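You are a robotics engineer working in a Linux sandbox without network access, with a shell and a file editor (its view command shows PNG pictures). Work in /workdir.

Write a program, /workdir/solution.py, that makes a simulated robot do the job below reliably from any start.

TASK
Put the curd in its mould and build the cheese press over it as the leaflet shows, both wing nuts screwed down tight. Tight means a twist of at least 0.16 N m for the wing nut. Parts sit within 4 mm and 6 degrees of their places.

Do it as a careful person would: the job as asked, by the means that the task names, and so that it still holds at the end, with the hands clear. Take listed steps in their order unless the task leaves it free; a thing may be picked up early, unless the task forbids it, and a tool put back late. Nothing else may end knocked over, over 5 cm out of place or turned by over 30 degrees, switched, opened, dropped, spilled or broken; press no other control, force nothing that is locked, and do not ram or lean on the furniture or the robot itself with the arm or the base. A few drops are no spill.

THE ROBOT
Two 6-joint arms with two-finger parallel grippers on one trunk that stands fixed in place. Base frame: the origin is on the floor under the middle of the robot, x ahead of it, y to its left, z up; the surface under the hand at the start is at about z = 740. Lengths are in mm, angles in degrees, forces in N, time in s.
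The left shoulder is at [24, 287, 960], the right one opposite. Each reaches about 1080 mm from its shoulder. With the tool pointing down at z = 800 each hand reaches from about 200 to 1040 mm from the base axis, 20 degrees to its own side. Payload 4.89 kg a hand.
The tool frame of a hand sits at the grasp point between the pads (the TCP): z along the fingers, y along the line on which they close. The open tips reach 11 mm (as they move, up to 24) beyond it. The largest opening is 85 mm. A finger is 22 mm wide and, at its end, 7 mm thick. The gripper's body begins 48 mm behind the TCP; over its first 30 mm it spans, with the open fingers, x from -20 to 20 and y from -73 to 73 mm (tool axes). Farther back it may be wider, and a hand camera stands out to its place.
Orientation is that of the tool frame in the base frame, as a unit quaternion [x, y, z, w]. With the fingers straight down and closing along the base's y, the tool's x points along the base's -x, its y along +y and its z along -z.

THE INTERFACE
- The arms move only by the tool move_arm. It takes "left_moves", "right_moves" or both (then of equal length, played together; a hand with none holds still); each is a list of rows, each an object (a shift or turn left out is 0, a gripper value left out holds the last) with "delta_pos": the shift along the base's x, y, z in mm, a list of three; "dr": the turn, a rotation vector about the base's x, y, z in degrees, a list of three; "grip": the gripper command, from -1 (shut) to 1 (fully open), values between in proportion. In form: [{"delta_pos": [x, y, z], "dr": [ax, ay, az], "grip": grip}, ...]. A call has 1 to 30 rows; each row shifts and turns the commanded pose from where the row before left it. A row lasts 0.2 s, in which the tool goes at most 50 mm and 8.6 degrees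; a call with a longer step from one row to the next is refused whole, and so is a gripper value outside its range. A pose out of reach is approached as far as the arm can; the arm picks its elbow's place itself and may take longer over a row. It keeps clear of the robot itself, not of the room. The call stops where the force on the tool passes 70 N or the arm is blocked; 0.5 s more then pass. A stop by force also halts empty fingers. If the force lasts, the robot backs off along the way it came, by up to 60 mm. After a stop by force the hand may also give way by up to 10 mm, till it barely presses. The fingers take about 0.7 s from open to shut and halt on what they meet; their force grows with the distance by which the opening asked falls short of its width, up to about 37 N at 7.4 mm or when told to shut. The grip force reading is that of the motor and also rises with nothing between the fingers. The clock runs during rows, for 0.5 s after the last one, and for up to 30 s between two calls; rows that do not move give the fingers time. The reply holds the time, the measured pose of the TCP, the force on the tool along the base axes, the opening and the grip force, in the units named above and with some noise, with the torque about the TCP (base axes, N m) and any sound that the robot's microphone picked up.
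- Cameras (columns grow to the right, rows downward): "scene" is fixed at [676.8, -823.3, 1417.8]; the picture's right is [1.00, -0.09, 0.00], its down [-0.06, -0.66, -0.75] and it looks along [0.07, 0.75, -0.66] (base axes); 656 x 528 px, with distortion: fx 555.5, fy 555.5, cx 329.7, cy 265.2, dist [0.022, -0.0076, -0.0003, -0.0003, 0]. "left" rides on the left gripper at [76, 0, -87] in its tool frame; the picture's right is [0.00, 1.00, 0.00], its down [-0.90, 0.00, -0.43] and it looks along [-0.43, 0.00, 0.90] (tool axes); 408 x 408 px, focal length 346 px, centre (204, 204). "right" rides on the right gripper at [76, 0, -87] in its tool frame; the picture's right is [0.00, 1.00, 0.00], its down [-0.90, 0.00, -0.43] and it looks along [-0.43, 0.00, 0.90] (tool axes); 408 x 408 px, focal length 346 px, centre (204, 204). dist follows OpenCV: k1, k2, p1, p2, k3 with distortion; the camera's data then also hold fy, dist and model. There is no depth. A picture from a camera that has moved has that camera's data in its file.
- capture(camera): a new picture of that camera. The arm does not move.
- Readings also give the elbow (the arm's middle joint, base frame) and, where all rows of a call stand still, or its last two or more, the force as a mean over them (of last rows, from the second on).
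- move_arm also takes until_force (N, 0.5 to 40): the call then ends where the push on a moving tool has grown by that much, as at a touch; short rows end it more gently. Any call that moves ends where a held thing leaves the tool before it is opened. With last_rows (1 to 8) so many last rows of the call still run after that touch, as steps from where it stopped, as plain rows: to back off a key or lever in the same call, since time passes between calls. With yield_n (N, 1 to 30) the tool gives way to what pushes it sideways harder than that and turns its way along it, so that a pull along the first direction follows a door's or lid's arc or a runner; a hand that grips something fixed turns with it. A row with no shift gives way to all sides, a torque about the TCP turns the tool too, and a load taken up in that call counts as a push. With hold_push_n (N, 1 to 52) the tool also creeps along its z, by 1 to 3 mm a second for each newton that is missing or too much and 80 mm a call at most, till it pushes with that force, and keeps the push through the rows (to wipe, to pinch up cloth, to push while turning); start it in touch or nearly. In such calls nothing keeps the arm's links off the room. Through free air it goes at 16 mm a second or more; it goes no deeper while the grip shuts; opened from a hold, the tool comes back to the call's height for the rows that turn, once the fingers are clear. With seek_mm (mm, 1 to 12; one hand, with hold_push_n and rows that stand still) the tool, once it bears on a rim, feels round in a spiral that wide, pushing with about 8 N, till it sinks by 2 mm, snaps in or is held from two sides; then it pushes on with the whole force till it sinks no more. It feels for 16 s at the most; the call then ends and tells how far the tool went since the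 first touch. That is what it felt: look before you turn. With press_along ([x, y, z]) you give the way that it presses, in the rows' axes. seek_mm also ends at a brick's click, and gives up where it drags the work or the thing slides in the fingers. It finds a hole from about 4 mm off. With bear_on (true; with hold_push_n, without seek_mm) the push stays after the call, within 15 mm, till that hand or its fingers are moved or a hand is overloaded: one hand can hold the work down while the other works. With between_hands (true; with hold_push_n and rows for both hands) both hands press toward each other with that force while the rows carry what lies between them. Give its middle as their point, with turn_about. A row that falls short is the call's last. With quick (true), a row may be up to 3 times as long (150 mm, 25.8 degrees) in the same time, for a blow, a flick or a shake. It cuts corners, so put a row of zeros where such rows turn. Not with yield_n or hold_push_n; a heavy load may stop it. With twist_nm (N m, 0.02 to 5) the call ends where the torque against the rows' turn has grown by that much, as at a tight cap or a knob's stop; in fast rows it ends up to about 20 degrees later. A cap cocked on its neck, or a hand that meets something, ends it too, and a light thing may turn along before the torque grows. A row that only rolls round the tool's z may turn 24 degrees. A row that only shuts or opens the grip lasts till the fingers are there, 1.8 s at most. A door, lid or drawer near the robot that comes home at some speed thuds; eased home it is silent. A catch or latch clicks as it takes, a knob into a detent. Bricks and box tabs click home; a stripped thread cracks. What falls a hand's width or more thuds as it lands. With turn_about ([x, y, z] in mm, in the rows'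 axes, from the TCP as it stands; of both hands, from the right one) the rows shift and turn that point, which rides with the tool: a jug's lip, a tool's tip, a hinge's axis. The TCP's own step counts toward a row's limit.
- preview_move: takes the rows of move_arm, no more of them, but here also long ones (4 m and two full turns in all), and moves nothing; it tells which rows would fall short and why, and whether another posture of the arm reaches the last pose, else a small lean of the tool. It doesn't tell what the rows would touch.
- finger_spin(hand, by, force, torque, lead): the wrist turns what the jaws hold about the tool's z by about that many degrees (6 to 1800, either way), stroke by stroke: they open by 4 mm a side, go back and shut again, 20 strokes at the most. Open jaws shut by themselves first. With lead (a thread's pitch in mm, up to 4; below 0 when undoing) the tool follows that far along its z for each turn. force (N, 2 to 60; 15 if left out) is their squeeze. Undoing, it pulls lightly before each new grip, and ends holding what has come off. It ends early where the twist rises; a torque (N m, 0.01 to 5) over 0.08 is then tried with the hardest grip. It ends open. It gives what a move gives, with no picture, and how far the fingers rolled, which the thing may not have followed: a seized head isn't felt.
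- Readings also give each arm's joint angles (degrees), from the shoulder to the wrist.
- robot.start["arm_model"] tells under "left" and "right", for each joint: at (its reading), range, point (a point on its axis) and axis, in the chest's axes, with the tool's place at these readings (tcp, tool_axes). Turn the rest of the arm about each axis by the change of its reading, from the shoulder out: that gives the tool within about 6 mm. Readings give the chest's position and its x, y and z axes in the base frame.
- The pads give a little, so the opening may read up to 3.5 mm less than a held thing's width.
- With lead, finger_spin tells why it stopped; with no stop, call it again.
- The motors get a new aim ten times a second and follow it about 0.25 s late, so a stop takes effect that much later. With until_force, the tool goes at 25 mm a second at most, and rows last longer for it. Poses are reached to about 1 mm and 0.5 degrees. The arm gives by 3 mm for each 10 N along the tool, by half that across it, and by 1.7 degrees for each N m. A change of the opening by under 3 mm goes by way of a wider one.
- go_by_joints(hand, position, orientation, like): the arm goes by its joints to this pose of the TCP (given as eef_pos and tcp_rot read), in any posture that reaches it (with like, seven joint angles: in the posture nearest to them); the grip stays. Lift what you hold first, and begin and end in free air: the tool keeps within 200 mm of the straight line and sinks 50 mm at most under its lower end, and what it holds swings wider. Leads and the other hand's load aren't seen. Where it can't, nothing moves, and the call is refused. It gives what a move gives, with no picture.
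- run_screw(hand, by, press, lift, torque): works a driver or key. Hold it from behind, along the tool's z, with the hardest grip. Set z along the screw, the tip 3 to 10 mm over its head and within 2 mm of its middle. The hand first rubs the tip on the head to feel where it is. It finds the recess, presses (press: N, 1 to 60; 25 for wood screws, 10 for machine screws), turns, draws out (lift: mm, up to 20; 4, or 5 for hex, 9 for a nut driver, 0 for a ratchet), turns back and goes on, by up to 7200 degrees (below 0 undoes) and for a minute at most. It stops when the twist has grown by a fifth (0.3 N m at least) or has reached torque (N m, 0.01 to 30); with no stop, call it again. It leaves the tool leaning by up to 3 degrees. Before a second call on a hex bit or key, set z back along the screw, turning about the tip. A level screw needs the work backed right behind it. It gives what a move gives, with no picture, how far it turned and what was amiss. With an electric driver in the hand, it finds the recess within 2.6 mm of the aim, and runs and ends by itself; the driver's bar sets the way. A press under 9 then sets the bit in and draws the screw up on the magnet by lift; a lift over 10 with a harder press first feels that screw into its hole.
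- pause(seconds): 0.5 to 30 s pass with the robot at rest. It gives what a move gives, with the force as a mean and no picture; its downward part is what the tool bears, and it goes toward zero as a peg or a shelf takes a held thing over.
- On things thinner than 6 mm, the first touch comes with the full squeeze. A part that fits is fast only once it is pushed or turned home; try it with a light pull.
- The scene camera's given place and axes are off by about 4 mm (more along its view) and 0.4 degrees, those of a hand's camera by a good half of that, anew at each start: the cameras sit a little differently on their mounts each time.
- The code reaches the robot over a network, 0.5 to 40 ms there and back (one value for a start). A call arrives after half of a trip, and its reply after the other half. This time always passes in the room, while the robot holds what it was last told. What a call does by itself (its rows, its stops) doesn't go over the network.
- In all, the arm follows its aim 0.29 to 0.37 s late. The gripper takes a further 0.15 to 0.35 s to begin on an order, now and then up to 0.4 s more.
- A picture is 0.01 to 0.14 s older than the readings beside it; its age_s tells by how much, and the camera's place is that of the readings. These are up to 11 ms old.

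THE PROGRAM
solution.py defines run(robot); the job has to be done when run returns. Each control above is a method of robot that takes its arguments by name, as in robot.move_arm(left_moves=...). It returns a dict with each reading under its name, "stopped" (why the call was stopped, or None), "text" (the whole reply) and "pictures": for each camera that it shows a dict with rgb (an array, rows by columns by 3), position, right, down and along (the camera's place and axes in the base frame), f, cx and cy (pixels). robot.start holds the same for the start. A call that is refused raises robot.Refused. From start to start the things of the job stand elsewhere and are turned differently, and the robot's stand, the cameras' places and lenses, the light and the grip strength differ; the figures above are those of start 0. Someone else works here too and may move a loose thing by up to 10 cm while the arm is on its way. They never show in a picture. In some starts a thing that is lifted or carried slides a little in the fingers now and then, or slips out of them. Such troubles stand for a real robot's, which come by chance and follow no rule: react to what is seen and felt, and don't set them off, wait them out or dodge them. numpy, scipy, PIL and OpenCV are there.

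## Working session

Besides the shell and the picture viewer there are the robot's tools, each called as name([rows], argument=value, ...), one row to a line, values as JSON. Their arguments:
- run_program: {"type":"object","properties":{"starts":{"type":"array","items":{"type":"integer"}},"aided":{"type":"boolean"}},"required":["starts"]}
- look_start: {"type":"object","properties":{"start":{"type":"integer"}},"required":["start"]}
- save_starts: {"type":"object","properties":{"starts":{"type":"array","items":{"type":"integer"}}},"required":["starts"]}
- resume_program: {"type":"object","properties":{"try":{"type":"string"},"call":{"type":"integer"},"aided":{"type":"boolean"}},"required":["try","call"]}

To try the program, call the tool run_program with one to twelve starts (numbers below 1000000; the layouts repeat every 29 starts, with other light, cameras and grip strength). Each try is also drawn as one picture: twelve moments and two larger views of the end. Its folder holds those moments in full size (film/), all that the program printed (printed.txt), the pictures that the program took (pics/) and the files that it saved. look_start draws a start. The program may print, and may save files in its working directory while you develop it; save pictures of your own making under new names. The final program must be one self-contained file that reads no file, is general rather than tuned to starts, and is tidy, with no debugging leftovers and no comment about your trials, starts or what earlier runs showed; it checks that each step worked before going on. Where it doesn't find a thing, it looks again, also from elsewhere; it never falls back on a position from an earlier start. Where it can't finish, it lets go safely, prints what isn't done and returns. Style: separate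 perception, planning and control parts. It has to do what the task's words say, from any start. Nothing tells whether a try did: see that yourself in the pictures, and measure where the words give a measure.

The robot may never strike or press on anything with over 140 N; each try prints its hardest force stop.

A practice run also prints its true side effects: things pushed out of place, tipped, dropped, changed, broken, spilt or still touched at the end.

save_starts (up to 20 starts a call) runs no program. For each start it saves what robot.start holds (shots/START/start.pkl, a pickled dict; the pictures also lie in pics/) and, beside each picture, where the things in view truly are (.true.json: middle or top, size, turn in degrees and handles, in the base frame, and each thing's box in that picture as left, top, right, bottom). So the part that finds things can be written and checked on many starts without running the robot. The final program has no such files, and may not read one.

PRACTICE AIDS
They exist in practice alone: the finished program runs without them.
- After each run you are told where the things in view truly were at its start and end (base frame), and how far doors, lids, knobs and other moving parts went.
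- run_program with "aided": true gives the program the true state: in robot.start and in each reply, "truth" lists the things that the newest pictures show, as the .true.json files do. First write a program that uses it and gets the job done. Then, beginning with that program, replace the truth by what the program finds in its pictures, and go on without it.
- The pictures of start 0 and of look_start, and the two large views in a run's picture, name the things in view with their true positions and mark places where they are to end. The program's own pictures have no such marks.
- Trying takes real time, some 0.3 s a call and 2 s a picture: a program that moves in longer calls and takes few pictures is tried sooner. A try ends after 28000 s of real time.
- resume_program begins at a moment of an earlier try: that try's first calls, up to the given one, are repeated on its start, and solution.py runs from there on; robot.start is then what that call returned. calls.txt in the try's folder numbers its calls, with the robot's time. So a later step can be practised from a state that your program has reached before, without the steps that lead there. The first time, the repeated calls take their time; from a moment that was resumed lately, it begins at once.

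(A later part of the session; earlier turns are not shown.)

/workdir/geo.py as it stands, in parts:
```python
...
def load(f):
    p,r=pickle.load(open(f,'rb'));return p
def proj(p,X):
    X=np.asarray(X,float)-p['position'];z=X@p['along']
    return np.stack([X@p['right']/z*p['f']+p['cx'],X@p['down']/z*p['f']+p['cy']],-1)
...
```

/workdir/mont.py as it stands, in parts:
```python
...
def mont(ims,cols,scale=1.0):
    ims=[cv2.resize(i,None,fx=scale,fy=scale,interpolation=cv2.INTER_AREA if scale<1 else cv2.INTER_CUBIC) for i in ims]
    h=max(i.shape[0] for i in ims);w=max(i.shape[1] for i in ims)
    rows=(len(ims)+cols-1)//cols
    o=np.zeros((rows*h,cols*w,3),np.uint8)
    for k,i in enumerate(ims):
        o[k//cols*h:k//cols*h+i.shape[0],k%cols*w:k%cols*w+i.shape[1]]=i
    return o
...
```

```bash
cd /workdir && cat src/t1.py && cat src/t3.py && cat geo.py truth.py mont.py
```

```text
def run(robot):
    L,R=Arm(robot,'left'),Arm(robot,'right')
    B=np.array([736.,-60,774]);ya=39;u=heading(ya);rods=[B+77*u,B-77*u]
    def at(p,z): return np.array([p[0],p[1],z])
    NM=dict(pan='whey pan',mou='cheese mould',cur='wrapped curd',fol='follower disc',pus='blue pusher',bar='press bar',spr='press spring',was='thick washer',nut='wing nut')
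    def tru(a,name,near):
        r=a.cap(name+'_t');c=[t for t in r['truth'] if t['name']==NM[name[:3]]]
        if not c: r=a.cap(name+'_t','scene');c=[t for t in r['truth'] if t['name']==NM[name[:3]]]
        if not c: return near
        t=min(c,key=lambda t:np.linalg.norm(np.array(t['centre'])-near));log('   truth',name,t['centre'],t['yaw'],t['tilt'],t['foot_top_z']);return np.array(t['centre'])
    def pick(a,name,T,wo,high=1030):
        a.go(pose(a.aim[:3,:3],at(a.p,max(high,a.p[2]))));a.go(pose(T[:3,:3],at(T[:3,3],high)),w=wo)
        a.go(shifted(T,[0,0,70]))
        if name=='curd':
            tru(a,name,T[:3,3]);a.rows([{}]*8);c=tru(a,name,T[:3,3]);T=pose(T[:3,:3],at(c,T[2,3]));a.go(shifted(T,[0,0,70]))
        a.fine(shifted(T,[0,0,3]),step=10);a.go(T,step=8,until_force=6);a.show(name+' down');a.grip(0);a.show(name+' grip')
        a.by([0,0,30],step=10);a.show('lift');a.go(pose(T[:3,:3],at(T[:3,3],high+50)))
    def put(a,name,T,wo,over=15,extra=4,high=1080,f=4):
        a.go(pose(T[:3,:3],at(T[:3,3],high)));a.fine(shifted(T,[0,0,over]));a.show(name+' over')
        a.go(shifted(T,[0,0,-extra]),step=2,until_force=f);a.show(name+' put');log('  target',T[:3,3]);a.grip(wo);a.show('open');a.by([0,0,40],step=10);tru(a,name,B);a.go(pose(T[:3,:3],at(T[:3,3],high)))
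    R.go(pose(down(0),[550,-480,1080]))
    # pan: pinch the wall on the +y side
    def pan(c,z0,yaw):
        Rm=down(yaw);y=Rm[:,1];Rm=spin(np.cross(UP,y),23)@Rm
        return pose(Rm,at(c,z0+21)+y*51+Rm[:,2]*(13-24))
    pick(L,'pan',pan([632,144],740,0),20)
    put(L,'pan',pan(B,774.5,ya),14)
    pick(L,'mould',pose(down(0),[509,142,814-25+16.5]),85)
    put(L,'mould',pose(down(ya-45),at(B,778+74-25+16.5)),78,over=30)
    B=tru(L,'mould',B)
    pick(L,'curd',pose(down(0),[843,292,794-16+20]),75)
    put(L,'curd',pose(down(ya-45),at(B,852+2+20)),66,over=45,extra=0)
    B=tru(L,'mould',B)
    pick(L,'foll',pose(down(0),[635,372,751+4+24]),34)
    put(L,'foll',pose(down(ya-45),at(B,836+12+4+24)),22,over=25,extra=10)
    B=tru(L,'foll',B)
    pick(L,'push',pose(down(0),[751,273,776-18+22]),66)
    put(L,'push',pose(down(ya-45),at(B,884.5-18+22)),56,over=28,extra=10)
    L.go(pose(down(0),[500,450,1080]))
    B=np.array([736.,-60,776])
    def thread(a,name,T,wo,depth,over=5):
        a.go(pose(T[:3,:3],at(T[:3,3],1080)));a.fine(shifted(T,[0,0,over]));a.show(name+' over')
        a.go(shifted(T,[0,0,-4]),step=1,until_force=4);a.show(name+' touch')
        if a.stopped:
            r=a.rows([{}]*3,hold_push_n=8,seek_mm=3);a.show(name+' seek')
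        a.go(pose(a.aim[:3,:3],at(a.aim[:3,3],T[2,3]-depth)),step=4,until_force=8);a.show(name+' slid');a.grip(wo);a.by([0,0,90],step=15);tru(a,name,T[:3,3])
    pick(R,'bar1',pose(down(100-180),[752,-361,743+23.4]),50)
    thread(R,'bar1',pose(down(ya),at(B,959+3+23.4)),44,70)
    for k,c in enumerate([[563,-93],[699,-209]]):
        pick(R,f'spr{k}',pose(down(-90 if k else 0),at(c,753+24)),36)
        thread(R,f'spr{k}',pose(down(ya-90),at(rods[k],959+13+24)),28,54)
    pick(R,'bar2',pose(down(101-180),[852,-300,743+23.4]),50)
    thread(R,'bar2',pose(down(ya),at(B,959+3+23.4)),44,26)
    for k,c in enumerate([[583,-307],[635,-306]]):
        pick(R,f'was{k}',pose(down(0),at(c,757+24)),38)
        thread(R,f'was{k}',pose(down(ya-90),at(rods[k],959-1+24)),33,9)

    def turn(a,deg,dz=0,n=9,**k):
        r=a.rows([dict(dr=[0,0,-deg/n],delta_pos=[0,0,-dz/n])]*n,**k);a.show(f'turn{deg}');return r
    pick(R,'nut0',pose(down(-75),[548,-153,741.5+24]),34);R.cap('nut0_held')
    T=pose(down(110),at(rods[0],959+1.5+24))
    R.go(shifted(T,[0,0,60]));R.cap('nut0_a');R.fine(shifted(T,[0,0,4]));R.cap('nut0_b');R.go(shifted(T,[0,0,-5]),step=1,until_force=3);R.show('touch');R.cap('nut0_c')
    for i in range(3):
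        turn(R,90,n=6,hold_push_n=4);tru(R,'nut0',T[:3,3])
    z=R.p[2];R.rows([dict(delta_pos=[0,0,0.7])]*4,until_force=3);R.show('pull');R.go(pose(R.aim[:3,:3],at(R.p,z)))
    for i in range(14):
        R.grip(50);turn(R,-180);R.grip(0);R.show('grip')
        r=turn(R,180,1,twist_nm=0.25)
        if i%3==0 or r['stopped']: tru(R,'nut0',T[:3,3])
        if r['stopped']: log(r['text'][-600:]);break
    R.grip(50);R.by([0,0,60]);R.cap('nut0_d')
    pick(R,'nut1',pose(down(37),[647,-457,741.5+24]),34)
    T=pose(down(110),at(rods[1],959+1.5+24))
    R.go(shifted(T,[0,0,60]));R.fine(shifted(T,[0,0,4]));R.go(shifted(T,[0,0,-5]),step=1,until_force=3);R.show('touch');tru(R,'nut1',T[:3,3])
    for i in range(2):
        r=robot.finger_spin(hand='right',by=720,force=20,torque=0.25,lead=2);R.read(r);R.aim=R.T.copy();R.show('spin');log([l for l in r['text'].split('\n') if not l.startswith(('left','right','chest'))]);tru(R,'nut1',T[:3,3])
    R.grip(50);R.by([0,0,60]);R.cap('nut1_d')
def run(robot):
    L,R=Arm(robot,'left'),Arm(robot,'right');tr={}
    def cap(a,n):
        r=a.cap(n)
        for t in r['truth']: tr[(t['name'],tuple(t['centre']))]=t
    for t in robot.start['truth']: tr[(t['name'],tuple(t['centre']))]=t
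    def both(TL,TR):
        n=int(np.ceil(max(np.linalg.norm(T[:3,3]-a.aim[:3,3]) for a,T in((L,TL),(R,TR)))/48))
        rows=[[dict(delta_pos=list((T[:3,3]-a.aim[:3,3])/n))]*n for a,T in((L,TL),(R,TR))]
        r=robot.move_arm(left_moves=rows[0],right_moves=rows[1])
        for a,T in((L,TL),(R,TR)):a.read(r);a.aim=T
    for k,(x,yl,yr) in enumerate([(545,170,-400),(790,170,-400),(790,460,-130),(545,460,-130)]):
        both(pose(down(0),[x,yl,1070]),pose(down(0),[x,yr,1070]));cap(L,f'svL{k}');cap(R,f'svR{k}')
    B=np.array([t for t in tr.values() if t['name']=='press base'][0]['centre'])
    def calib(a):
        for k,(yaw,z,back) in enumerate([(0,1000,30),(-110,1040,50),(110,1000,20)]):
            yaw=yaw-a.link.side*20;Rm=down(yaw);p=np.array([B[0],B[1],z])+Rm[:,0]*back
            while not a.link.reaches(pose(Rm,p)): p=p+10*unit((a.link.shoulder-p)*[1,1,0])
            a.go(pose(Rm,p),step=48);cap(a,f'cal{a.h[0]}{k}')
    R.go(pose(down(0),[500,-450,1070]),step=48);calib(L);L.go(pose(down(0),[500,450,1070]),step=48);calib(R)
    def view(a,c,az,el,d):
        for extra in range(0,50,8):
          for azz in (az,az*0.6):
            al=heading(azz)*np.sin(np.radians(el+extra))-UP*np.cos(np.radians(el+extra));Rm=spin(heading(azz+90),25.4-el-extra)@down(azz)
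            T=pose(Rm,c-al*d-Rm@[76,0,-87])
            if a.link.reaches(T): return T
    k=0
    for t in list(tr.values()):
        if t['name'] in('wing nut','press spring') and (t['tilt'] or t['foot_top_z'][0]>741 or (t['name']=='wing nut' and k==0)):
            c=np.array(t['centre'])
            if np.linalg.norm(c[:2]-B[:2])<150: d=330
            else: d=200
            for j,az in enumerate((-35,35)):
                T=view(R,c,az,25,d)
                if T is None: continue
                if j==0:R.go(shifted(T,[0,0,max(0,1010-T[2,3])*0.7]),step=48) if R.link.reaches(shifted(T,[0,0,max(0,1010-T[2,3])*0.7])) else None
                R.go(T,step=48);cap(R,f'cl{k}_{j}')
            json.dump(t,open(f'cl{k}.json','w'));k+=1
            R.go(pose(down(0),[min(R.p[0],750),R.p[1],1010]),step=48)
    json.dump(list(tr.values()),open('truth.json','w'))
import pickle,numpy as np,cv2
def load(f):
    p,r=pickle.load(open(f,'rb'));return p
def proj(p,X):
    X=np.asarray(X,float)-p['position'];z=X@p['along']
    return np.stack([X@p['right']/z*p['f']+p['cx'],X@p['down']/z*p['f']+p['cy']],-1)
def bp(p,u,v,z):
    r=p['along']+p['right']*(u-p['cx'])/p['f']+p['down']*(v-p['cy'])/p['f'];return p['position']+r*(z-p['position'][2])/r[2]
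def ortho(p,c,z,half,res,gain=1.6):
    g=np.arange(-half,half+1e-6,res);X,Y=np.meshgrid(c[0]+g,c[1]+g,indexing='ij')
    uv=proj(p,np.stack([X,Y,np.full_like(X,z)],-1)).astype(np.float32)
    im=cv2.remap(p['rgb'][:,:,::-1],uv[...,0],uv[...,1],cv2.INTER_CUBIC)
    return (255*(im/255.)**(1/gain)).astype(np.uint8)
def side(p,c,z0,half,res,gain=1.6,ax=(0,1,0)):
    g=np.arange(-half,half+1e-6,res);Z,Y=np.meshgrid(z0-g,g,indexing='ij')
    P=np.stack([c[0]+Y*ax[0],c[1]+Y*ax[1],Z],-1)
    uv=proj(p,P).astype(np.float32)
    im=cv2.remap(p['rgb'][:,:,::-1],uv[...,0],uv[...,1],cv2.INTER_CUBIC)
    return (255*(im/255.)**(1/gain)).astype(np.uint8)
def grid(im,half,res,step):
    im=im.copy();n=im.shape[0]
    for k in np.arange(-(half//step)*step,half+1e-6,step):
        i=int(round((k+half)/res))
        for j in np.arange(-(half//step)*step,half+1e-6,step):
            cv2.circle(im,(i,int(round((j+half)/res))),1,(0,255,255) if k and j else (255,0,255),-1)
    return im
import json
def truth(s):
    t={}
    for c in ['scene','left','right']:
        for th in json.load(open(f'shots/{s}/pics/000_{c}.true.json'))['things']:
            t[(th['name'],tuple(th['centre']))]=th
    return [t[k] for k in sorted(t)]
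import cv2,numpy as np,sys
def mont(ims,cols,scale=1.0):
    ims=[cv2.resize(i,None,fx=scale,fy=scale,interpolation=cv2.INTER_AREA if scale<1 else cv2.INTER_CUBIC) for i in ims]
    h=max(i.shape[0] for i in ims);w=max(i.shape[1] for i in ims)
    rows=(len(ims)+cols-1)//cols
    o=np.zeros((rows*h,cols*w,3),np.uint8)
    for k,i in enumerate(ims):
        o[k//cols*h:k//cols*h+i.shape[0],k%cols*w:k%cols*w+i.shape[1]]=i
    return o
if __name__=='__main__':
    out,cols,sc=sys.argv[1],int(sys.argv[2]),float(sys.argv[3])
    ims=[]
    for f in sys.argv[4:]:
        i=cv2.imread(f); cv2.putText(i,'/'.join(f.split('/')[-3:])[-32:],(3,14),0,0.45,(0,255,255),1); ims.append(i)
    cv2.imwrite(out,mont(ims,cols,sc))
```

```bash
cd /workdir && cat runs/013_start24/log.txt | cut -c1-220 | head -150
```

```text
pan down     t=11.5 p=[631.3 199.2 771.1] aim=[0.7 0.1 0. ] F=[0.3 0.6 0.1] M=[ 0.    0.   -0.02] w=19.3 gf=0.2  
pan grip     t=12.7 p=[631.5 199.1 771.6] aim=[ 0.5  0.2 -0.5] F=[ 0.1 -0.9  0.9] M=[-0.21 -0.06 -0.02] w=4.5 gf=19.5  
lift         t=14.0 p=[632.5 200.5 800.9] aim=[-0.5 -1.2  0.2] F=[-1.4  0.1 -1.5] M=[0.05 0.01 0.02] w=4.5 gf=18.9  
pan over     t=23.2 p=[701.3 -16.7 819.9] aim=[-0.2  0.1  0.9] F=[ 0.1  0.7 -0.9] M=[0.04 0.03 0.02] w=4.5 gf=19.4  
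pan put      t=25.8 p=[700.8 -17.7 807.2] aim=[0. 0. 0.] F=[-1.2  0.   0.7] M=[-0.1  -0.01 -0.04] w=4.5 gf=19.0 stopped in row 10 (left hand): the force on the tool changed by as much as was asked; the commanded pose now
  target [701.19981432 -17.02534966 805.62555339]
open         t=27.1 p=[700.4 -17.  806.5] aim=[ 0.4 -0.7  0.7] F=[-0.2 -0.3 -0.2] M=[0.   0.02 0.  ] w=13.8 gf=0.1  
   truth pan [735.0, -59.0, 785.0] -58.0 0 [774.0, 795.0]
mould down   t=41.1 p=[508.7 142.1 804.4] aim=[ 0.3 -0.1  1.1] F=[-0.4  0.3 -0.3] M=[-0.03 -0.03 -0.03] w=85.2 gf=0.1  
mould grip   t=43.2 p=[508.8 142.1 804.5] aim=[ 0.2 -0.1  1. ] F=[0.  1.2 3.2] M=[0.01 0.03 0.02] w=68.6 gf=21.9  
lift         t=44.4 p=[508.3 143.4 834.1] aim=[ 0.7 -1.4  1.4] F=[ 0.5 -0.1 -0.2] M=[0.03 0.   0.04] w=68.6 gf=21.4  
mould over   t=53.9 p=[735.8 -60.  874.6] aim=[-1.1 -1.1  1.8] F=[-0.2 -0.5  1.1] M=[0.   0.   0.02] w=68.6 gf=21.8  
mould put    t=58.3 p=[737.  -57.4 842.9] aim=[0. 0. 0.] F=[-0.5  0.7  0.6] M=[ 0.06 -0.03 -0.01] w=68.6 gf=21.4 stopped in row 19 (left hand): the force on the tool changed by as much as was asked; the commanded pose no
  target [736.  -60.  843.5]
open         t=59.5 p=[737.  -57.4 842.9] aim=[0. 0. 0.] F=[0.4 0.1 0.7] M=[ 0.04  0.01 -0.02] w=78.2 gf=0.1  
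   truth mould [737.0, -57.0, 815.0] -125.0 0 [778.0, 852.0]
   truth mould [737.0, -57.0, 815.0] -125.0 0 [778.0, 852.0]
   truth curd [843.0, 292.0, 767.0] -151.0 0 [740.0, 794.0]
   truth curd [843.0, 292.0, 767.0] -151.0 0 [740.0, 794.0]
curd down    t=77.2 p=[843.4 291.6 798. ] aim=[-0.4  0.4  0. ] F=[ 0.   0.3 -0.9] M=[-0.02  0.04 -0.01] w=74.7 gf=0.1  
curd grip    t=79.2 p=[843.5 291.8 798.1] aim=[-0.5  0.2 -0.1] F=[ 0.   0.8 -0.4] M=[ 0.    0.03 -0.02] w=56.9 gf=22.4  
lift         t=80.5 p=[842.4 292.1 827.9] aim=[ 0.6 -0.1  0.1] F=[-0.2 -0.5 -1.7] M=[-0.02 -0.01  0.  ] w=56.9 gf=21.5  
curd over    t=90.4 p=[736.5 -57.4 919.4] aim=[ 0.4 -0.1  0.9] F=[ 0.4  0.5 -2.8] M=[ 0.02 -0.02  0.  ] w=56.9 gf=21.3  
curd put     t=95.9 p=[738.7 -57.7 875. ] aim=[-1.7  0.7 -1. ] F=[ 1.3  0.5 -1.1] M=[ 0.02  0.01 -0.01] w=56.9 gf=22.2  
  target [737. -57. 874.]
open         t=97.1 p=[738.8 -57.7 875. ] aim=[-1.8  0.7 -1. ] F=[1.1 0.  0.3] M=[0.02 0.01 0.03] w=65.7 gf=0.2  
   truth curd [738.0, -55.0, 809.0] -155.0 0 [782.0, 836.0]
   truth mould [737.0, -55.0, 815.0] -124.0 0 [778.0, 852.0]
foll down    t=111.2 p=[635.5 370.7 779.9] aim=[-0.5  1.3 -0.9] F=[-0.7 -0.2  0. ] M=[ 0.01  0.   -0.02] w=34.1 gf=0.0  
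foll grip    t=112.4 p=[635.6 370.6 780. ] aim=[-0.6  1.4 -1. ] F=[-0.2  0.5  0.9] M=[-0.02 -0.01  0.  ] w=14.0 gf=21.8  
lift         t=113.7 p=[636. 371. 810.] aim=[-1.  1. -1.] F=[0.6 0.2 0.2] M=[0.01 0.01 0.01] w=14.0 gf=21.6  
foll over    t=121.2 p=[737.2 -54.8 901.2] aim=[-0.3 -0.3 -0.6] F=[-0.4  0.7  0. ] M=[ 0.   -0.03  0.  ] w=14.0 gf=21.7  
foll put     t=125.1 p=[738.4 -55.6 875.8] aim=[0. 0. 0.] F=[-0.1 -0.7  0.9] M=[0.03 0.   0.  ] w=14.0 gf=21.8 stopped in row 17 (left hand): the force on the tool changed by as much as was asked; the commanded pose now 
  target [737. -55. 876.]
open         t=126.3 p=[738.4 -55.6 875.8] aim=[0. 0. 0.] F=[ 0.1 -0.2  0.3] M=[ 0.02 -0.01  0.02] w=21.8 gf=0.1  
   truth foll [738.0, -56.0, 852.0] 62.0 0 [836.0, 869.0]
   truth foll [738.0, -56.0, 852.0] 62.0 0 [836.0, 869.0]
push down    t=140.6 p=[751.8 272.3 778.1] aim=[-0.8  0.7  1.9] F=[-0.9 -0.7 -0.6] M=[0.   0.01 0.  ] w=66.3 gf=0.1  
push grip    t=142.7 p=[751.7 272.3 778.2] aim=[-0.7  0.7  1.8] F=[0.7 0.1 2.5] M=[-0.03  0.01  0.02] w=45.3 gf=21.8  
lift         t=144.0 p=[751.1 271.7 808.1] aim=[-0.1  1.3  1.9] F=[ 0.6 -0.4 -1.1] M=[ 0.    0.   -0.02] w=45.3 gf=22.1  
push over    t=153.5 p=[738.1 -54.8 916.4] aim=[-0.5  1.4  1.5] F=[ 0.1 -0.7 -0.6] M=[0.02 0.   0.02] w=45.3 gf=21.5  
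push put     t=157.8 p=[737.9 -57.  886. ] aim=[0. 0. 0.] F=[0.7 0.1 1.1] M=[-0.01 -0.01  0.01] w=45.3 gf=22.3 stopped in row 19 (left hand): the force on the tool changed by as much as was asked; the commanded pose now 
  target [738.  -56.  888.5]
open         t=159.5 p=[737.2 -57.3 885.9] aim=[0.7 0.3 0.1] F=[0.3 0.7 0. ] M=[ 0.02 -0.02  0.01] w=55.6 gf=0.1  
   truth push [737.0, -57.0, 866.0] -72.0 0 [848.0, 884.0]
bar1 down    t=177.3 p=[ 752.3 -364.8  765.8] aim=[-0.3  3.8  0.6] F=[ 0.   0.9 -1.2] M=[-0.02 -0.02  0.  ] w=49.9 gf=0.0  
bar1 grip    t=179.2 p=[ 752.1 -364.7  765.8] aim=[-0.1  3.7  0.6] F=[-0.9  0.   0.5] M=[0.09 0.   0.06] w=32.0 gf=21.3  
lift         t=180.5 p=[ 752.  -364.4  796.9] aim=[ 0.   3.4 -0.5] F=[-0.1  0.  -0.5] M=[ 0.01 -0.03 -0.01] w=32.0 gf=21.3  
bar1 over    t=191.0 p=[735.7 -59.9 989.2] aim=[0.4 2.4 0.5] F=[ 0.3 -0.1 -0.7] M=[ 0.02 -0.02  0.04] w=32.0 gf=21.8  
bar1 touch   t=193.1 p=[735.7 -62.5 985. ] aim=[0. 0. 0.] F=[-0.8 -0.3  1. ] M=[ 0.07 -0.11  0.01] w=32.0 gf=21.6 stopped in row 8 (right hand): the force on the tool changed by as much as was asked; the commanded pose n
bar1 seek    t=205.4 p=[739.1 -57.7 909.6] aim=[0. 0. 0.] F=[0.1 0.  2.2] M=[ 0.03 -0.06 -0.02] w=32.0 gf=21.8 stopped in row 3 (right hand): it sank and bears again, or is held from two sides; the commanded pose is now 
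bar1 slid    t=206.4 p=[739.  -57.9 914.7] aim=[0.1 0.2 0.7] F=[ 0.6  0.6 -0.6] M=[ 0.   -0.02 -0.01] w=32.0 gf=21.5  
   truth bar1 [736.0, -60.0, 892.0] 38.0 0 [884.0, 900.0]
spr0 down    t=219.9 p=[563.8 -92.7 775.9] aim=[-0.8 -0.3  1.1] F=[0.4 0.5 0.7] M=[ 0.    0.02 -0.01] w=36.5 gf=0.1  
spr0 grip    t=221.1 p=[563.9 -92.7 775.9] aim=[-0.9 -0.3  1.1] F=[-0.1 -1.1  1. ] M=[-0.02 -0.02 -0.04] w=17.7 gf=22.0  
lift         t=222.4 p=[562.8 -93.1 805.6] aim=[0.2 0.1 1.4] F=[ 0.4 -0.4  0.4] M=[-0.04  0.    0.  ] w=17.7 gf=21.9  
spr0 over    t=228.9 p=[ 796.   -11.6 1000.9] aim=[-0.5  1.9  0.7] F=[-0.6  0.  -0.3] M=[0.   0.01 0.02] w=17.7 gf=21.5  
spr0 touch   t=231.5 p=[796.  -11.6 990.9] aim=[-0.2  0.1  1.1] F=[ 0.2  0.2 -0.8] M=[0.01 0.01 0.01] w=17.7 gf=22.2  
spr0 slid    t=234.8 p=[796.1 -11.8 941. ] aim=[-0.3  0.3  1. ] F=[-0.2  0.3  0.2] M=[0.01 0.01 0.  ] w=17.7 gf=22.0  
   truth spr0 [796.0, -11.0, 914.0] -162.0 0 [900.0, 928.0]
spr1 down    t=250.2 p=[ 700.5 -210.6  776.5] aim=[-1.5  1.6  0.5] F=[ 0.7 -1.3  1.7] M=[ 0.27  0.16 -0.12] w=36.7 gf=0.1  
spr1 grip    t=251.5 p=[ 700.4 -210.3  776.5] aim=[-1.4  1.3  0.5] F=[ 2.3 -2.5  0.7] M=[ 0.27  0.22 -0.17] w=17.0 gf=22.0  
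lift         t=252.7 p=[ 700.6 -210.   805.3] aim=[-1.6  1.   1.7] F=[-0.5 -0.6 -0.6] M=[ 0.01 -0.01  0.02] w=17.0 gf=21.7  
spr1 over    t=260.8 p=[ 675.7 -109.4 1000.6] aim=[0.1 0.6 1.3] F=[0.5 0.4 0. ] M=[-0.02 -0.02  0.  ] w=17.0 gf=21.7  
spr1 touch   t=263.3 p=[ 676.2 -109.4  995.7] aim=[0. 0. 0.] F=[-0.8  0.1  0.3] M=[ 0.    0.03 -0.03] w=17.0 gf=20.9 stopped in row 10 (right hand): the force on the tool changed by as much as was asked; the commanded po
spr1 seek    t=271.0 p=[ 674.3 -109.2  931.5] aim=[0. 0. 0.] F=[ 0.6 -0.3  1.8] M=[0.01 0.   0.01] w=17.0 gf=21.9 stopped in row 3 (right hand): it sank and bears again, or is held from two sides; the commanded pose is n
spr1 slid    t=272.2 p=[ 673.9 -109.6  941.4] aim=[0.4 0.4 0.6] F=[-2.   2.1 -0.8] M=[0.09 0.04 0.  ] w=17.0 gf=21.9  
   truth spr1 [673.0, -108.0, 909.0] -71.0 2 [895.0, 923.0]
bar2 down    t=282.8 p=[ 852.  -300.8  767. ] aim=[ 0.   0.8 -0.6] F=[-0.5 -0.1 -0.2] M=[-0.01  0.02 -0.02] w=50.1 gf=0.0  
bar2 grip    t=284.8 p=[ 852.2 -300.7  765.9] aim=[-0.2  0.7  0.5] F=[0.8 0.1 0.4] M=[ 0.13  0.04 -0.01] w=31.8 gf=21.3  
lift         t=286.1 p=[ 853.4 -301.1  797.5] aim=[-1.4  1.1 -1.1] F=[-0.1  0.4 -1.5] M=[-0.01  0.02  0.01] w=31.8 gf=21.3  
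bar2 over    t=296.6 p=[736.9 -60.  991.1] aim=[ 0.   0.6 -0.2] F=[ 0.4  0.3 -1.1] M=[-0.01  0.03  0.  ] w=31.8 gf=21.9  
bar2 touch   t=299.2 p=[736.2 -60.5 982.4] aim=[-0.2  0.5 -1. ] F=[1.2 0.1 1.7] M=[-0.12  0.16  0.04] w=31.8 gf=22.1  
bar2 slid    t=300.8 p=[736.5 -60.5 973.1] aim=[0. 0. 0.] F=[ 0.4 -0.2 -1.3] M=[ 0.02 -0.03 -0.06] w=31.8 gf=21.5 stopped in row 5 (right hand): the force on the tool changed by as much as was asked; the commanded pose n
   truth bar2 [736.0, -61.0, 956.0] 39.0 8 [934.0, 978.0]
was0 down    t=314.9 p=[ 582.9 -307.8  779.8] aim=[0.1 0.8 1.2] F=[ 0.4 -0.1 -0.1] M=[-0.01 -0.03  0.03] w=38.4 gf=0.1  
was0 grip    t=316.1 p=[ 582.3 -306.8  780. ] aim=[ 0.7 -0.2  1. ] F=[-1.6  0.2 -0.6] M=[ 0.   -0.02 -0.02] w=24.8 gf=21.8  
lift         t=317.4 p=[ 583.1 -308.4  810.9] aim=[-0.1  1.4  0.1] F=[ 0.5 -0.2 -0.4] M=[ 0.    0.02 -0.02] w=24.8 gf=22.1  
was0 over    t=326.9 p=[796.8 -12.9 987.6] aim=[0.4 1.4 0.3] F=[0.2 0.2 0. ] M=[ 0.   -0.01  0.01] w=24.8 gf=21.7  
was0 touch   t=329.7 p=[796.5 -11.8 978.9] aim=[-0.7  0.3 -0.9] F=[0.2 0.2 1.8] M=[ 0.03 -0.02  0.  ] w=24.8 gf=21.6  
was0 slid    t=331.1 p=[796.6 -11.8 977.8] aim=[0. 0. 0.] F=[0.2 0.4 1.2] M=[-0.03 -0.01  0.01] w=24.8 gf=21.5 stopped in row 2 (right hand): the force on the tool changed by as much as was asked; the commanded pose now 
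   truth was0 [796.0, -11.0, 954.0] -139.0 9 [949.0, 958.0]
was1 down    t=345.4 p=[ 634.6 -305.8  780.2] aim=[ 0.4 -0.2  0.8] F=[ 0.4  0.3 -0.6] M=[0.   0.01 0.02] w=38.1 gf=0.1  
was1 grip    t=346.6 p=[ 634.6 -305.8  780.1] aim=[ 0.4 -0.2  0.9] F=[ 0.5 -0.5  0.4] M=[0.03 0.04 0.  ] w=24.8 gf=21.8  
lift         t=347.8 p=[ 633.6 -306.3  810.6] aim=[1.4 0.3 0.4] F=[-0.1  0.4 -1.1] M=[-0.04 -0.05  0.03] w=24.8 gf=21.8  
was1 over    t=356.7 p=[ 676.1 -107.8  997.7] aim=[0. 0. 0.] F=[-0.6  0.5  0.3] M=[-0.01 -0.04 -0.02] w=24.8 gf=21.5 stopped in row 1 (right hand): the force on the tool passed its limit at 80 N (the readings are from af
was1 touch   t=361.4 p=[ 674.9 -108.5  981.3] aim=[0. 0. 0.] F=[0.5 0.4 1. ] M=[-0.01 -0.02 -0.01] w=24.8 gf=22.2 stopped in row 20 (right hand): the force on the tool changed by as much as was asked; the commanded pose 
was1 seek    t=365.7 p=[ 673.1 -107.6  964.5] aim=[0. 0. 0.] F=[0.3 0.7 1.6] M=[ 0.   -0.02  0.02] w=24.8 gf=22.1 stopped in row 3 (right hand): it sank and bears again, or is held from two sides; the commanded pose is n
was1 slid    t=367.0 p=[ 672.8 -107.7  972.4] aim=[0.3 0.1 0.6] F=[-0.2 -1.3 -0.3] M=[ 0.01  0.01 -0.01] w=24.8 gf=22.1  
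   truth was1 [673.0, -108.0, 946.0] -139.0 0 [943.0, 949.0]
nut0 down    t=381.3 p=[ 548.9 -153.2  764.8] aim=[-0.9  0.2  0.7] F=[ 0.  -0.1 -0.3] M=[-0.01  0.01 -0.03] w=34.1 gf=0.1  
nut0 grip    t=382.8 p=[ 548.9 -153.2  764.7] aim=[-0.9  0.2  0.8] F=[-0.4  0.2  0.9] M=[-0.01  0.02 -0.01] w=16.0 gf=21.5  
lift         t=384.0 p=[ 548.6 -153.3  796. ] aim=[-0.6  0.3 -0.5] F=[-0.5  0.2 -0.9] M=[ 0.03 -0.03  0.01] w=16.0 gf=21.8  
touch        t=398.3 p=[796.  -11.2 982.2] aim=[0. 0. 0.] F=[-0.5  0.5 -0.1] M=[-0.02  0.03 -0.01] w=16.0 gf=21.7 stopped in row 9 (right hand): the force on the tool changed by as much as was asked; the commanded pose n
turn90       t=400.1 p=[796.3 -11.3 981.9] aim=[0. 0. 0.] F=[2.9 1.2 2.1] M=[ 0.06 -0.12  0.03] w=16.0 gf=21.6  
   truth nut0 [796.0, -12.0, 968.0] -159.0 0 [957.0, 979.0]
turn90       t=402.0 p=[796.2 -11.6 981.7] aim=[0. 0. 0.] F=[ 0.5 -2.1  3. ] M=[-0.01 -0.02  0.03] w=16.0 gf=22.1  
   truth nut0 [796.0, -11.0, 968.0] 111.0 0 [957.0, 979.0]
turn90       t=403.9 p=[795.9 -11.5 981.3] aim=[0. 0. 0.] F=[-0.2 -0.6  3.6] M=[0.02 0.06 0.05] w=16.0 gf=21.7  
   truth nut0 [796.0, -12.0, 968.0] 26.0 0 [957.0, 979.0]
pull         t=404.9 p=[795.8 -11.5 981.3] aim=[0. 0. 0.] F=[ 0.6  0.1 -0.2] M=[ 0.   -0.05  0.01] w=16.0 gf=21.6 stopped in row 3 (right hand): the force on the tool changed by as much as was asked; the commanded pose n
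turn-180     t=409.7 p=[794.8 -11.6 981.5] aim=[ 1.   0.1 -0.2] F=[ 0.1  0.4 -0.6] M=[-0.02 -0.01  0.  ] w=50.2 gf=0.0  
grip         t=411.1 p=[795.  -11.8 981.5] aim=[ 0.8  0.3 -0.2] F=[ 0.8 -1.5 -1. ] M=[ 0.02 -0.04 -0.01] w=16.2 gf=22.0  
turn180      t=413.6 p=[796.6 -11.1 981. ] aim=[-0.8 -0.4 -0.7] F=[5.  4.4 0.1] M=[ 0.06 -0.05  0.02] w=16.2 gf=21.9  
   truth nut0 [796.0, -11.0, 967.0] -153.0 0 [956.0, 978.0]
turn-180     t=418.3 p=[795.  -11.4 979.6] aim=[ 0.8 -0.1  0.7] F=[-0.5 -0.2  0.1] M=[ 0.    0.01 -0.05] w=49.9 gf=0.0  
grip         t=419.7 p=[795.2 -11.6 979.6] aim=[0.6 0.1 0.7] F=[ 1.  -0.5  0.9] M=[-0.02 -0.02  0.01] w=16.0 gf=22.1  
turn180      t=422.2 p=[796.1 -11.5 979. ] aim=[-0.3  0.   0.3] F=[ 4.2  4.  -0.3] M=[ 0.07 -0.03  0.03] w=16.0 gf=22.1  
turn-180     t=426.5 p=[794.9 -10.6 980.1] aim=[ 0.9 -0.9 -0.8] F=[0.1 0.3 0.4] M=[0.01 0.01 0.  ] w=50.1 gf=0.0  
grip         t=427.9 p=[795.2 -11.  979.9] aim=[ 0.6 -0.5 -0.6] F=[ 0.4  0.6 -0.3] M=[-0.02 -0.01 -0.01] w=15.9 gf=21.4  
turn180      t=430.5 p=[795.3 -11.3 979.3] aim=[ 0.5 -0.2 -1. ] F=[-3.   0.1  2.9] M=[ 0.   -0.01  0.01] w=14.8 gf=21.9  
turn-180     t=434.3 p=[795.  -10.9 978.7] aim=[ 0.8 -0.6 -0.4] F=[0.3 0.4 0.3] M=[-0.01  0.   -0.04] w=49.9 gf=0.1  
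grip         t=435.8 p=[795.  -10.9 978.7] aim=[ 0.8 -0.6 -0.4] F=[ 0.2 -0.4  0.2] M=[ 0.   -0.03 -0.03] w=14.8 gf=22.2  
turn180      t=438.2 p=[796.3 -10.8 977.9] aim=[-0.5 -0.7 -0.6] F=[2.3 3.7 0.7] M=[ 0.07 -0.14  0.02] w=14.8 gf=21.8  
   truth nut0 [796.0, -11.0, 965.0] 46.0 0 [954.0, 976.0]
turn-180     t=442.6 p=[795.7 -11.7 978.5] aim=[ 0.1  0.2 -1.2] F=[ 0.3 -0.8  0.6] M=[-0.03  0.    0.04] w=50.0 gf=0.1  
grip         t=444.0 p=[795.6 -11.2 978.3] aim=[ 0.2 -0.3 -1. ] F=[-0.4  2.2 -0.5] M=[ 0.03  0.03 -0.01] w=14.9 gf=21.8  
turn180      t=446.4 p=[796.4 -11.  977.3] aim=[-0.6 -0.5 -1. ] F=[3.9 2.5 0.1] M=[ 0.04 -0.03  0.05] w=14.9 gf=21.7  
turn-180     t=450.7 p=[795.4 -11.4 976.4] aim=[ 0.4 -0.1 -0.1] F=[-0.9  1.   0.5] M=[-0.01  0.    0.01] w=50.2 gf=0.0  
grip         t=452.2 p=[795.5 -11.3 976.3] aim=[ 0.3 -0.2  0. ] F=[ 0.1  0.8 -0.8] M=[0.04 0.   0.  ] w=14.8 gf=22.0  
turn180      t=454.6 p=[796.8 -11.1 975.9] aim=[-1.  -0.4 -0.6] F=[3.1 2.4 0.1] M=[ 0.01 -0.06  0.01] w=14.8 gf=21.5  
turn-180     t=458.5 p=[796.5 -12.2 975.5] aim=[-0.7  0.7 -0.2] F=[ 0.  -0.4 -1. ] M=[-0.05  0.07 -0.01] w=50.1 gf=0.1  
grip         t=460.1 p=[796.4 -11.1 976.3] aim=[-0.6 -0.4 -1. ] F=[0.2 0.4 0.3] M=[-0.06  0.01  0.03] w=14.9 gf=21.8  
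turn180      t=462.6 p=[796.1 -11.1 975.5] aim=[-0.3 -0.4 -1.2] F=[3.2 2.9 0.7] M=[ 0.03 -0.01  0.02] w=14.9 gf=21.9  
   truth nut0 [796.0, -11.0, 963.0] -134.0 0 [952.0, 974.0]
turn-180     t=466.9 p=[795.3 -11.5 975.8] aim=[ 0.5  0.  -1.5] F=[ 0.  -0.5 -0.6] M=[ 0.    0.01 -0.01] w=50.3 gf=0.1  
grip         t=468.6 p=[795.3 -11.6 975.9] aim=[ 0.5  0.1 -1.6] F=[ 0.6 -0.4 -0.6] M=[0.   0.01 0.  ] w=14.8 gf=21.8  
turn180      t=471.3 p=[796.9 -10.6 975.2] aim=[-1.1 -0.9 -1.9] F=[4.4 3.1 1.9] M=[ 0.02 -0.04  0.04] w=14.8 gf=22.2  
turn-180     t=475.6 p=[795.9 -11.7 974.6] aim=[-0.1  0.2 -1.3] F=[-0.1 -0.8  0.4] M=[0.   0.02 0.01] w=49.8 gf=0.1  
grip         t=477.0 p=[795.8 -11.5 974.8] aim=[ 0.   0.  -1.5] F=[-0.6  0.8  0.3] M=[ 0.02  0.02 -0.04] w=15.0 gf=21.7  
turn180      t=479.6 p=[796.9 -10.9 974. ] aim=[-1.1 -0.6 -1.7] F=[2.9 1.8 1.5] M=[0.02 0.01 0.03] w=15.0 gf=21.9  
turn-180     t=483.9 p=[795.7 -12.7 973.6] aim=[ 0.1  1.2 -1.3] F=[-0.7  0.   0.2] M=[ 0.   -0.03  0.01] w=49.9 gf=0.2  
grip         t=485.3 p=[795.6 -12.2 973.4] aim=[ 0.2  0.7 -1.1] F=[0.2 2.2 0.8] M=[ 0.04 -0.01  0.03] w=14.6 gf=21.5  
turn180      t=487.8 p=[797.6 -11.1 973. ] aim=[-1.8 -0.4 -1.7] F=[5.9 3.3 0.1] M=[ 0.1  -0.12  0.05] w=14.6 gf=21.3  
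   truth nut0 [796.0, -12.0, 962.0] 46.0 0 [951.0, 973.0]
turn-180     t=491.9 p=[794.9 -10.9 972. ] aim=[ 0.9 -0.6 -0.7] F=[-0.5  0.6 -0.4] M=[-0.03  0.   -0.01] w=49.7 gf=0.1  
grip         t=493.3 p=[795.4 -11.4 972.7] aim=[ 0.4 -0.1 -1.4] F=[ 1.6 -1.9  1.6] M=[-0.06 -0.02  0.  ] w=14.8 gf=22.0  
turn180      t=495.3 p=[797.  -11.7 972.4] aim=[0. 0. 0.] F=[ 1.6 -1.   0.3] M=[ 0.01  0.   -0.2 ] w=15.0 gf=21.5 stopped in row 8 (right hand): the torque grew by the amount asked; the commanded pose is now the measured
   truth nut0 [797.0, -13.0, 961.0] -71.0 0 [950.0, 972.0]
ht_eef_pos: [797.0, -11.7, 972.4]
right_tcp_rot: [0.696, 0.718, 0.001, 0.004]
right_wrist_force: [1.6, -1.0, 0.3]
right_moment: [0.01, 0.0, -0.2]
right_opening: 15.0
right_grasp_force: 21.5
right_joint angles: [20.0, 52.9, 0.0, 37.5, 90.6, 90.4, 108.2]
right_elbow: [378.5, -298.1, 1214.4]
right joints allow a turn about the tool's z of: [60.0, -280.0]
chest position: [-0.0, 0.2, 960.0]
chest axes: [[1.0, 0.0, 0.0], [0.0, 1.0, 0.0], [0.0, 0.0, 1.0]]
```

View /workdir/start0/pics/000_scene.png

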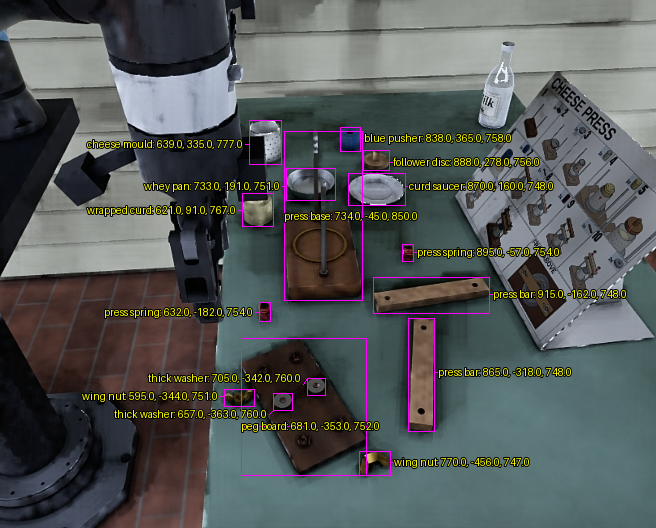

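```bash
cd /workdir && ls runs/013_start24 | head -50; ls runs/011_start19; python3 mont.py tmp/m.png 4 1.0 runs/011_start19/sv[LR]?.png
```

```text
bar1_t.pkl
bar1_t.png
bar2_t.pkl
bar2_t.png
calls.txt
curd_t.pkl
curd_t.png
film
film.png
foll_t.pkl
foll_t.png
log.txt
mould_t.pkl
mould_t.png
nut0_a.pkl
nut0_a.png
nut0_b.pkl
nut0_b.png
nut0_c.pkl
nut0_c.png
nut0_d.pkl
nut0_d.png
nut0_held.pkl
nut0_held.png
nut0_t.pkl
nut0_t.png
nut1_d.pkl
nut1_d.png
nut1_t.pkl
nut1_t.png
pan_t.pkl
pan_t.png
pics
printed.txt
push_t.pkl
push_t.png
solution.py
spr0_t.pkl
spr0_t.png
spr1_t.pkl
spr1_t.png
was0_t.pkl
was0_t.png
was1_t.pkl
was1_t.png
call0.pkl
call0.png
call1.pkl
call1.png
call2.pkl
call2.png
calls.txt
calr0.pkl
calr0.png
calr1.pkl
calr1.png
calr2.pkl
calr2.png
cl0.json
cl0_0.pkl
cl0_0.png
cl0_1.pkl
cl0_1.png
cl1.json
cl1_0.pkl
cl1_0.png
cl1_1.pkl
cl1_1.png
cl2.json
cl2_0.pkl
cl2_0.png
cl2_1.pkl
cl2_1.png
film
film.png
log.txt
pics
printed.txt
solution.py
svL0.pkl
svL0.png
svL1.pkl
svL1.png
svL2.pkl
svL2.png
svL3.pkl
svL3.png
svR0.pkl
svR0.png
svR1.pkl
svR1.png
svR2.pkl
svR2.png
svR3.pkl
svR3.png
truth.json
```

View /workdir/tmp/m.png

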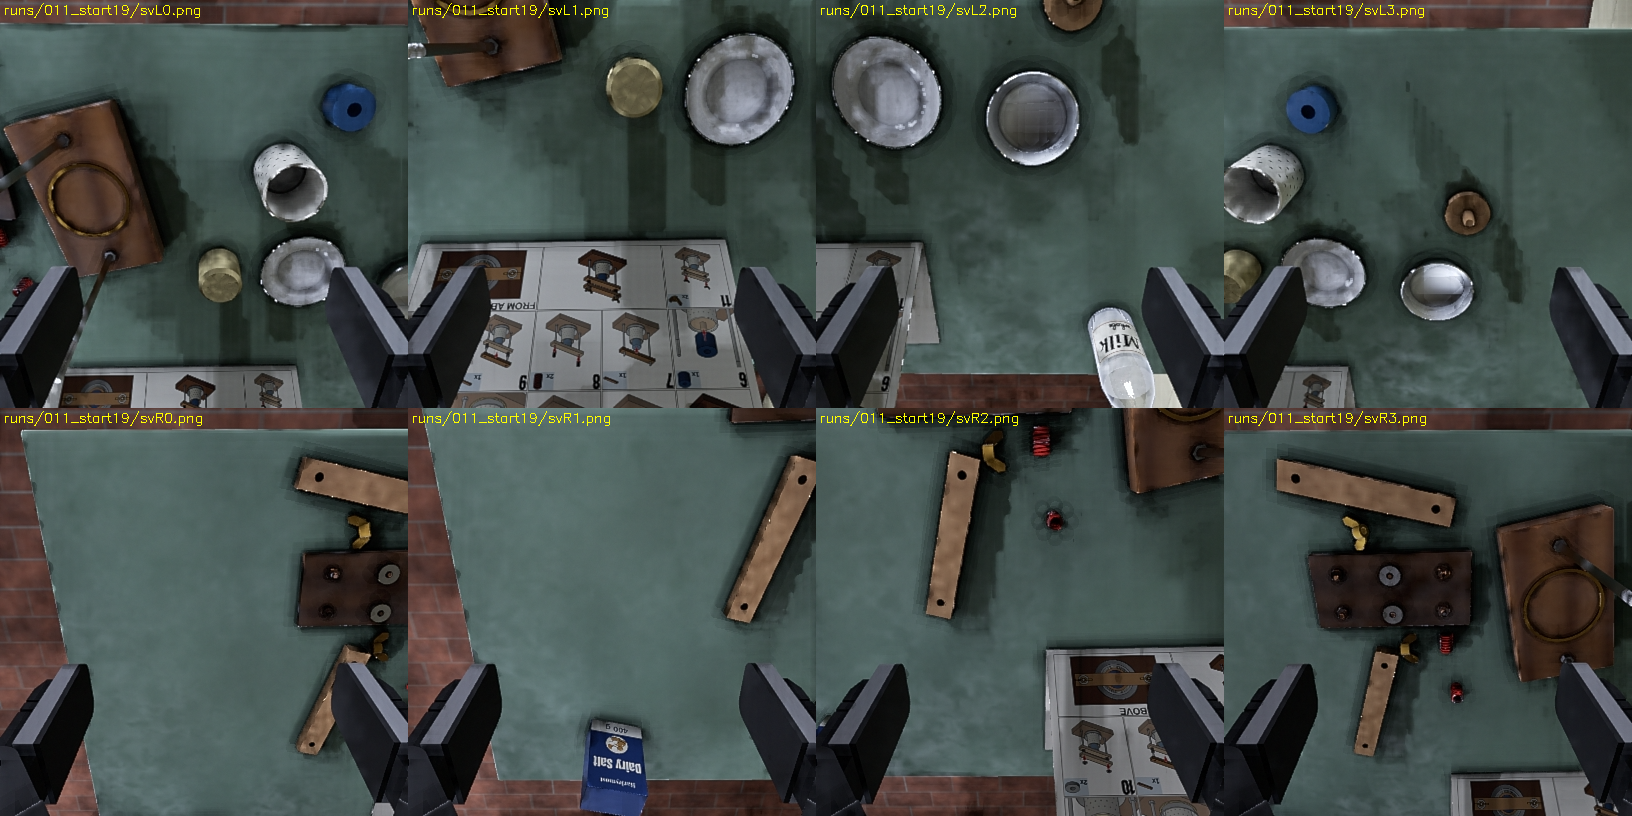

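```bash
cd /workdir && ls runs/012_start*/cl*_0.png | wc -l; python3 - <<'E'
import glob,json,cv2,numpy as np
from geo import *
from mont import mont
ims=[]
for f in sorted(glob.glob('runs/01[12]_start*/cl?.json')):
    t=json.load(open(f))
    for j in (0,1):
        try:p=load(f[:-5]+f'_{j}.pkl')
        except: continue
        u,v=proj(p,t['centre']).round().astype(int)
        im=cv2.getRectSubPix(p['rgb'][:,:,::-1].copy(),(100,100),(float(u),float(v)))
        im=cv2.resize((255*(im/255.)**(1/1.4)).astype(np.uint8),None,fx=1.6,fy=1.6,interpolation=cv2.INTER_CUBIC)
        cv2.putText(im,f.split('start')[1][:-5]+' t%d'%t['tilt'],(2,12),0,0.4,(0,255,255),1);ims.append(im)
print(len(ims));cv2.imwrite('tmp/m.png',mont(ims,10))
E
ls runs/008_start24/*.png runs/010_start24/*.png | xargs -n1 basename | tr '\n' ' '
```

```text
16
56
bar1_done.png bar1_held.png bar1_over.png bar1_pre.png bar1_put.png bar2_done.png bar2_held.png bar2_over.png bar2_pre.png bar2_put.png curd_done.png curd_held.png curd_over.png curd_pre.png curd_put.png film.png foll_done.png foll_held.png foll_over.png foll_pre.png foll_put.png mould_done.png mould_held.png mould_over.png mould_pre.png mould_put.png nut0_held.png nut0_over.png nut0_pre.png pan_done.png pan_held.png pan_over.png pan_pre.png pan_put.png push_done.png push_held.png push_over.png push_pre.png push_put.png spr0_done.png spr0_held.png spr0_over.png spr0_pre.png spr0_put.png spr1_done.png spr1_held.png spr1_over.png spr1_pre.png spr1_put.png was0_done.png was0_held.png was0_over.png was0_pre.png was0_put.png was1_done.png was1_held.png was1_over.png was1_pre.png was1_put.png bar1_held.png bar1_over.png bar1_put.png bar1_t.png bar2_held.png bar2_over.png bar2_put.png bar2_t.png curd_done.png curd_held.png curd_over.png curd_put.png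 curd_t.png film.png foll_done.png foll_held.png foll_over.png foll_put.png foll_t.png mould_done.png mould_held.png mould_over.png mould_put.png mould_t.png nut0_held.png nut0_over.png nut0_t.png pan_done.png pan_held.png pan_over.png pan_put.png pan_t.png push_done.png push_held.png push_over.png push_put.png push_t.png spr0_held.png spr0_over.png spr0_put.png spr0_t.png spr1_held.png spr1_over.png spr1_put.png spr1_t.png was0_held.png was0_over.png was0_put.png was0_t.png was1_held.png was1_over.png was1_put.png was1_t.png 
```

View /workdir/tmp/m.png

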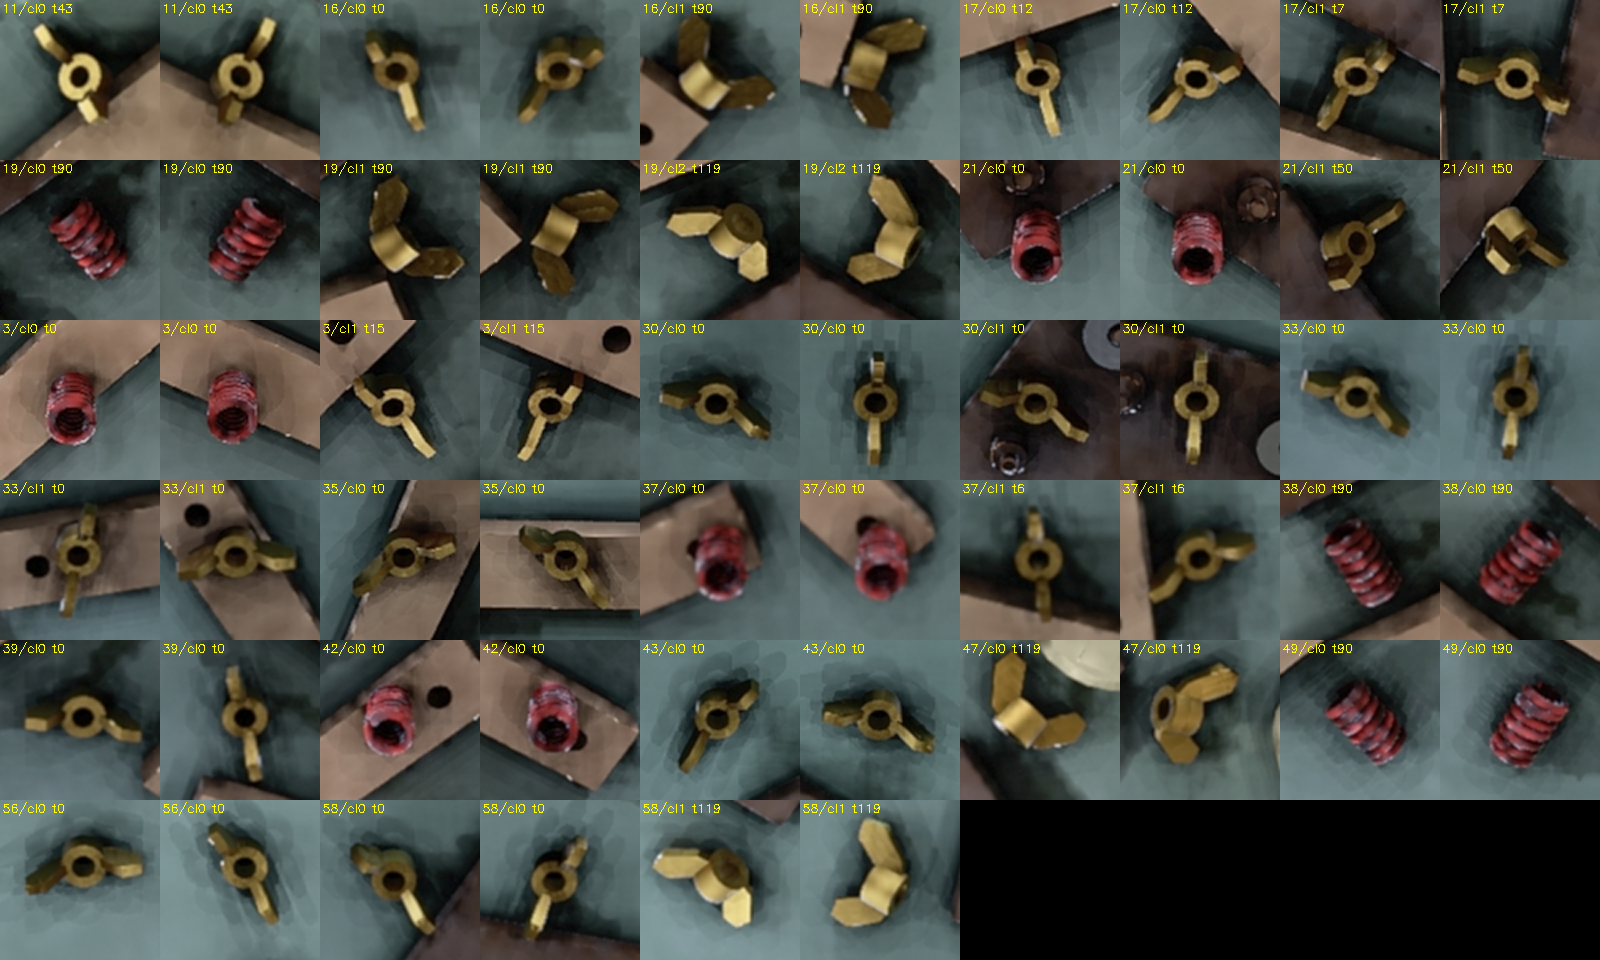

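```bash
cd /workdir && python3 mont.py tmp/m.png 5 0.85 runs/008_start24/{pan,mould,curd,foll,push}_over.png runs/008_start24/{pan,mould,curd,foll,push}_done.png runs/010_start24/{bar1,spr0,bar2,was0}_over.png runs/013_start24/nut0_b.png runs/013_start24/{bar1,spr0,bar2,was0}_t.png runs/013_start24/nut0_d.png
```

```text
(no output)
```

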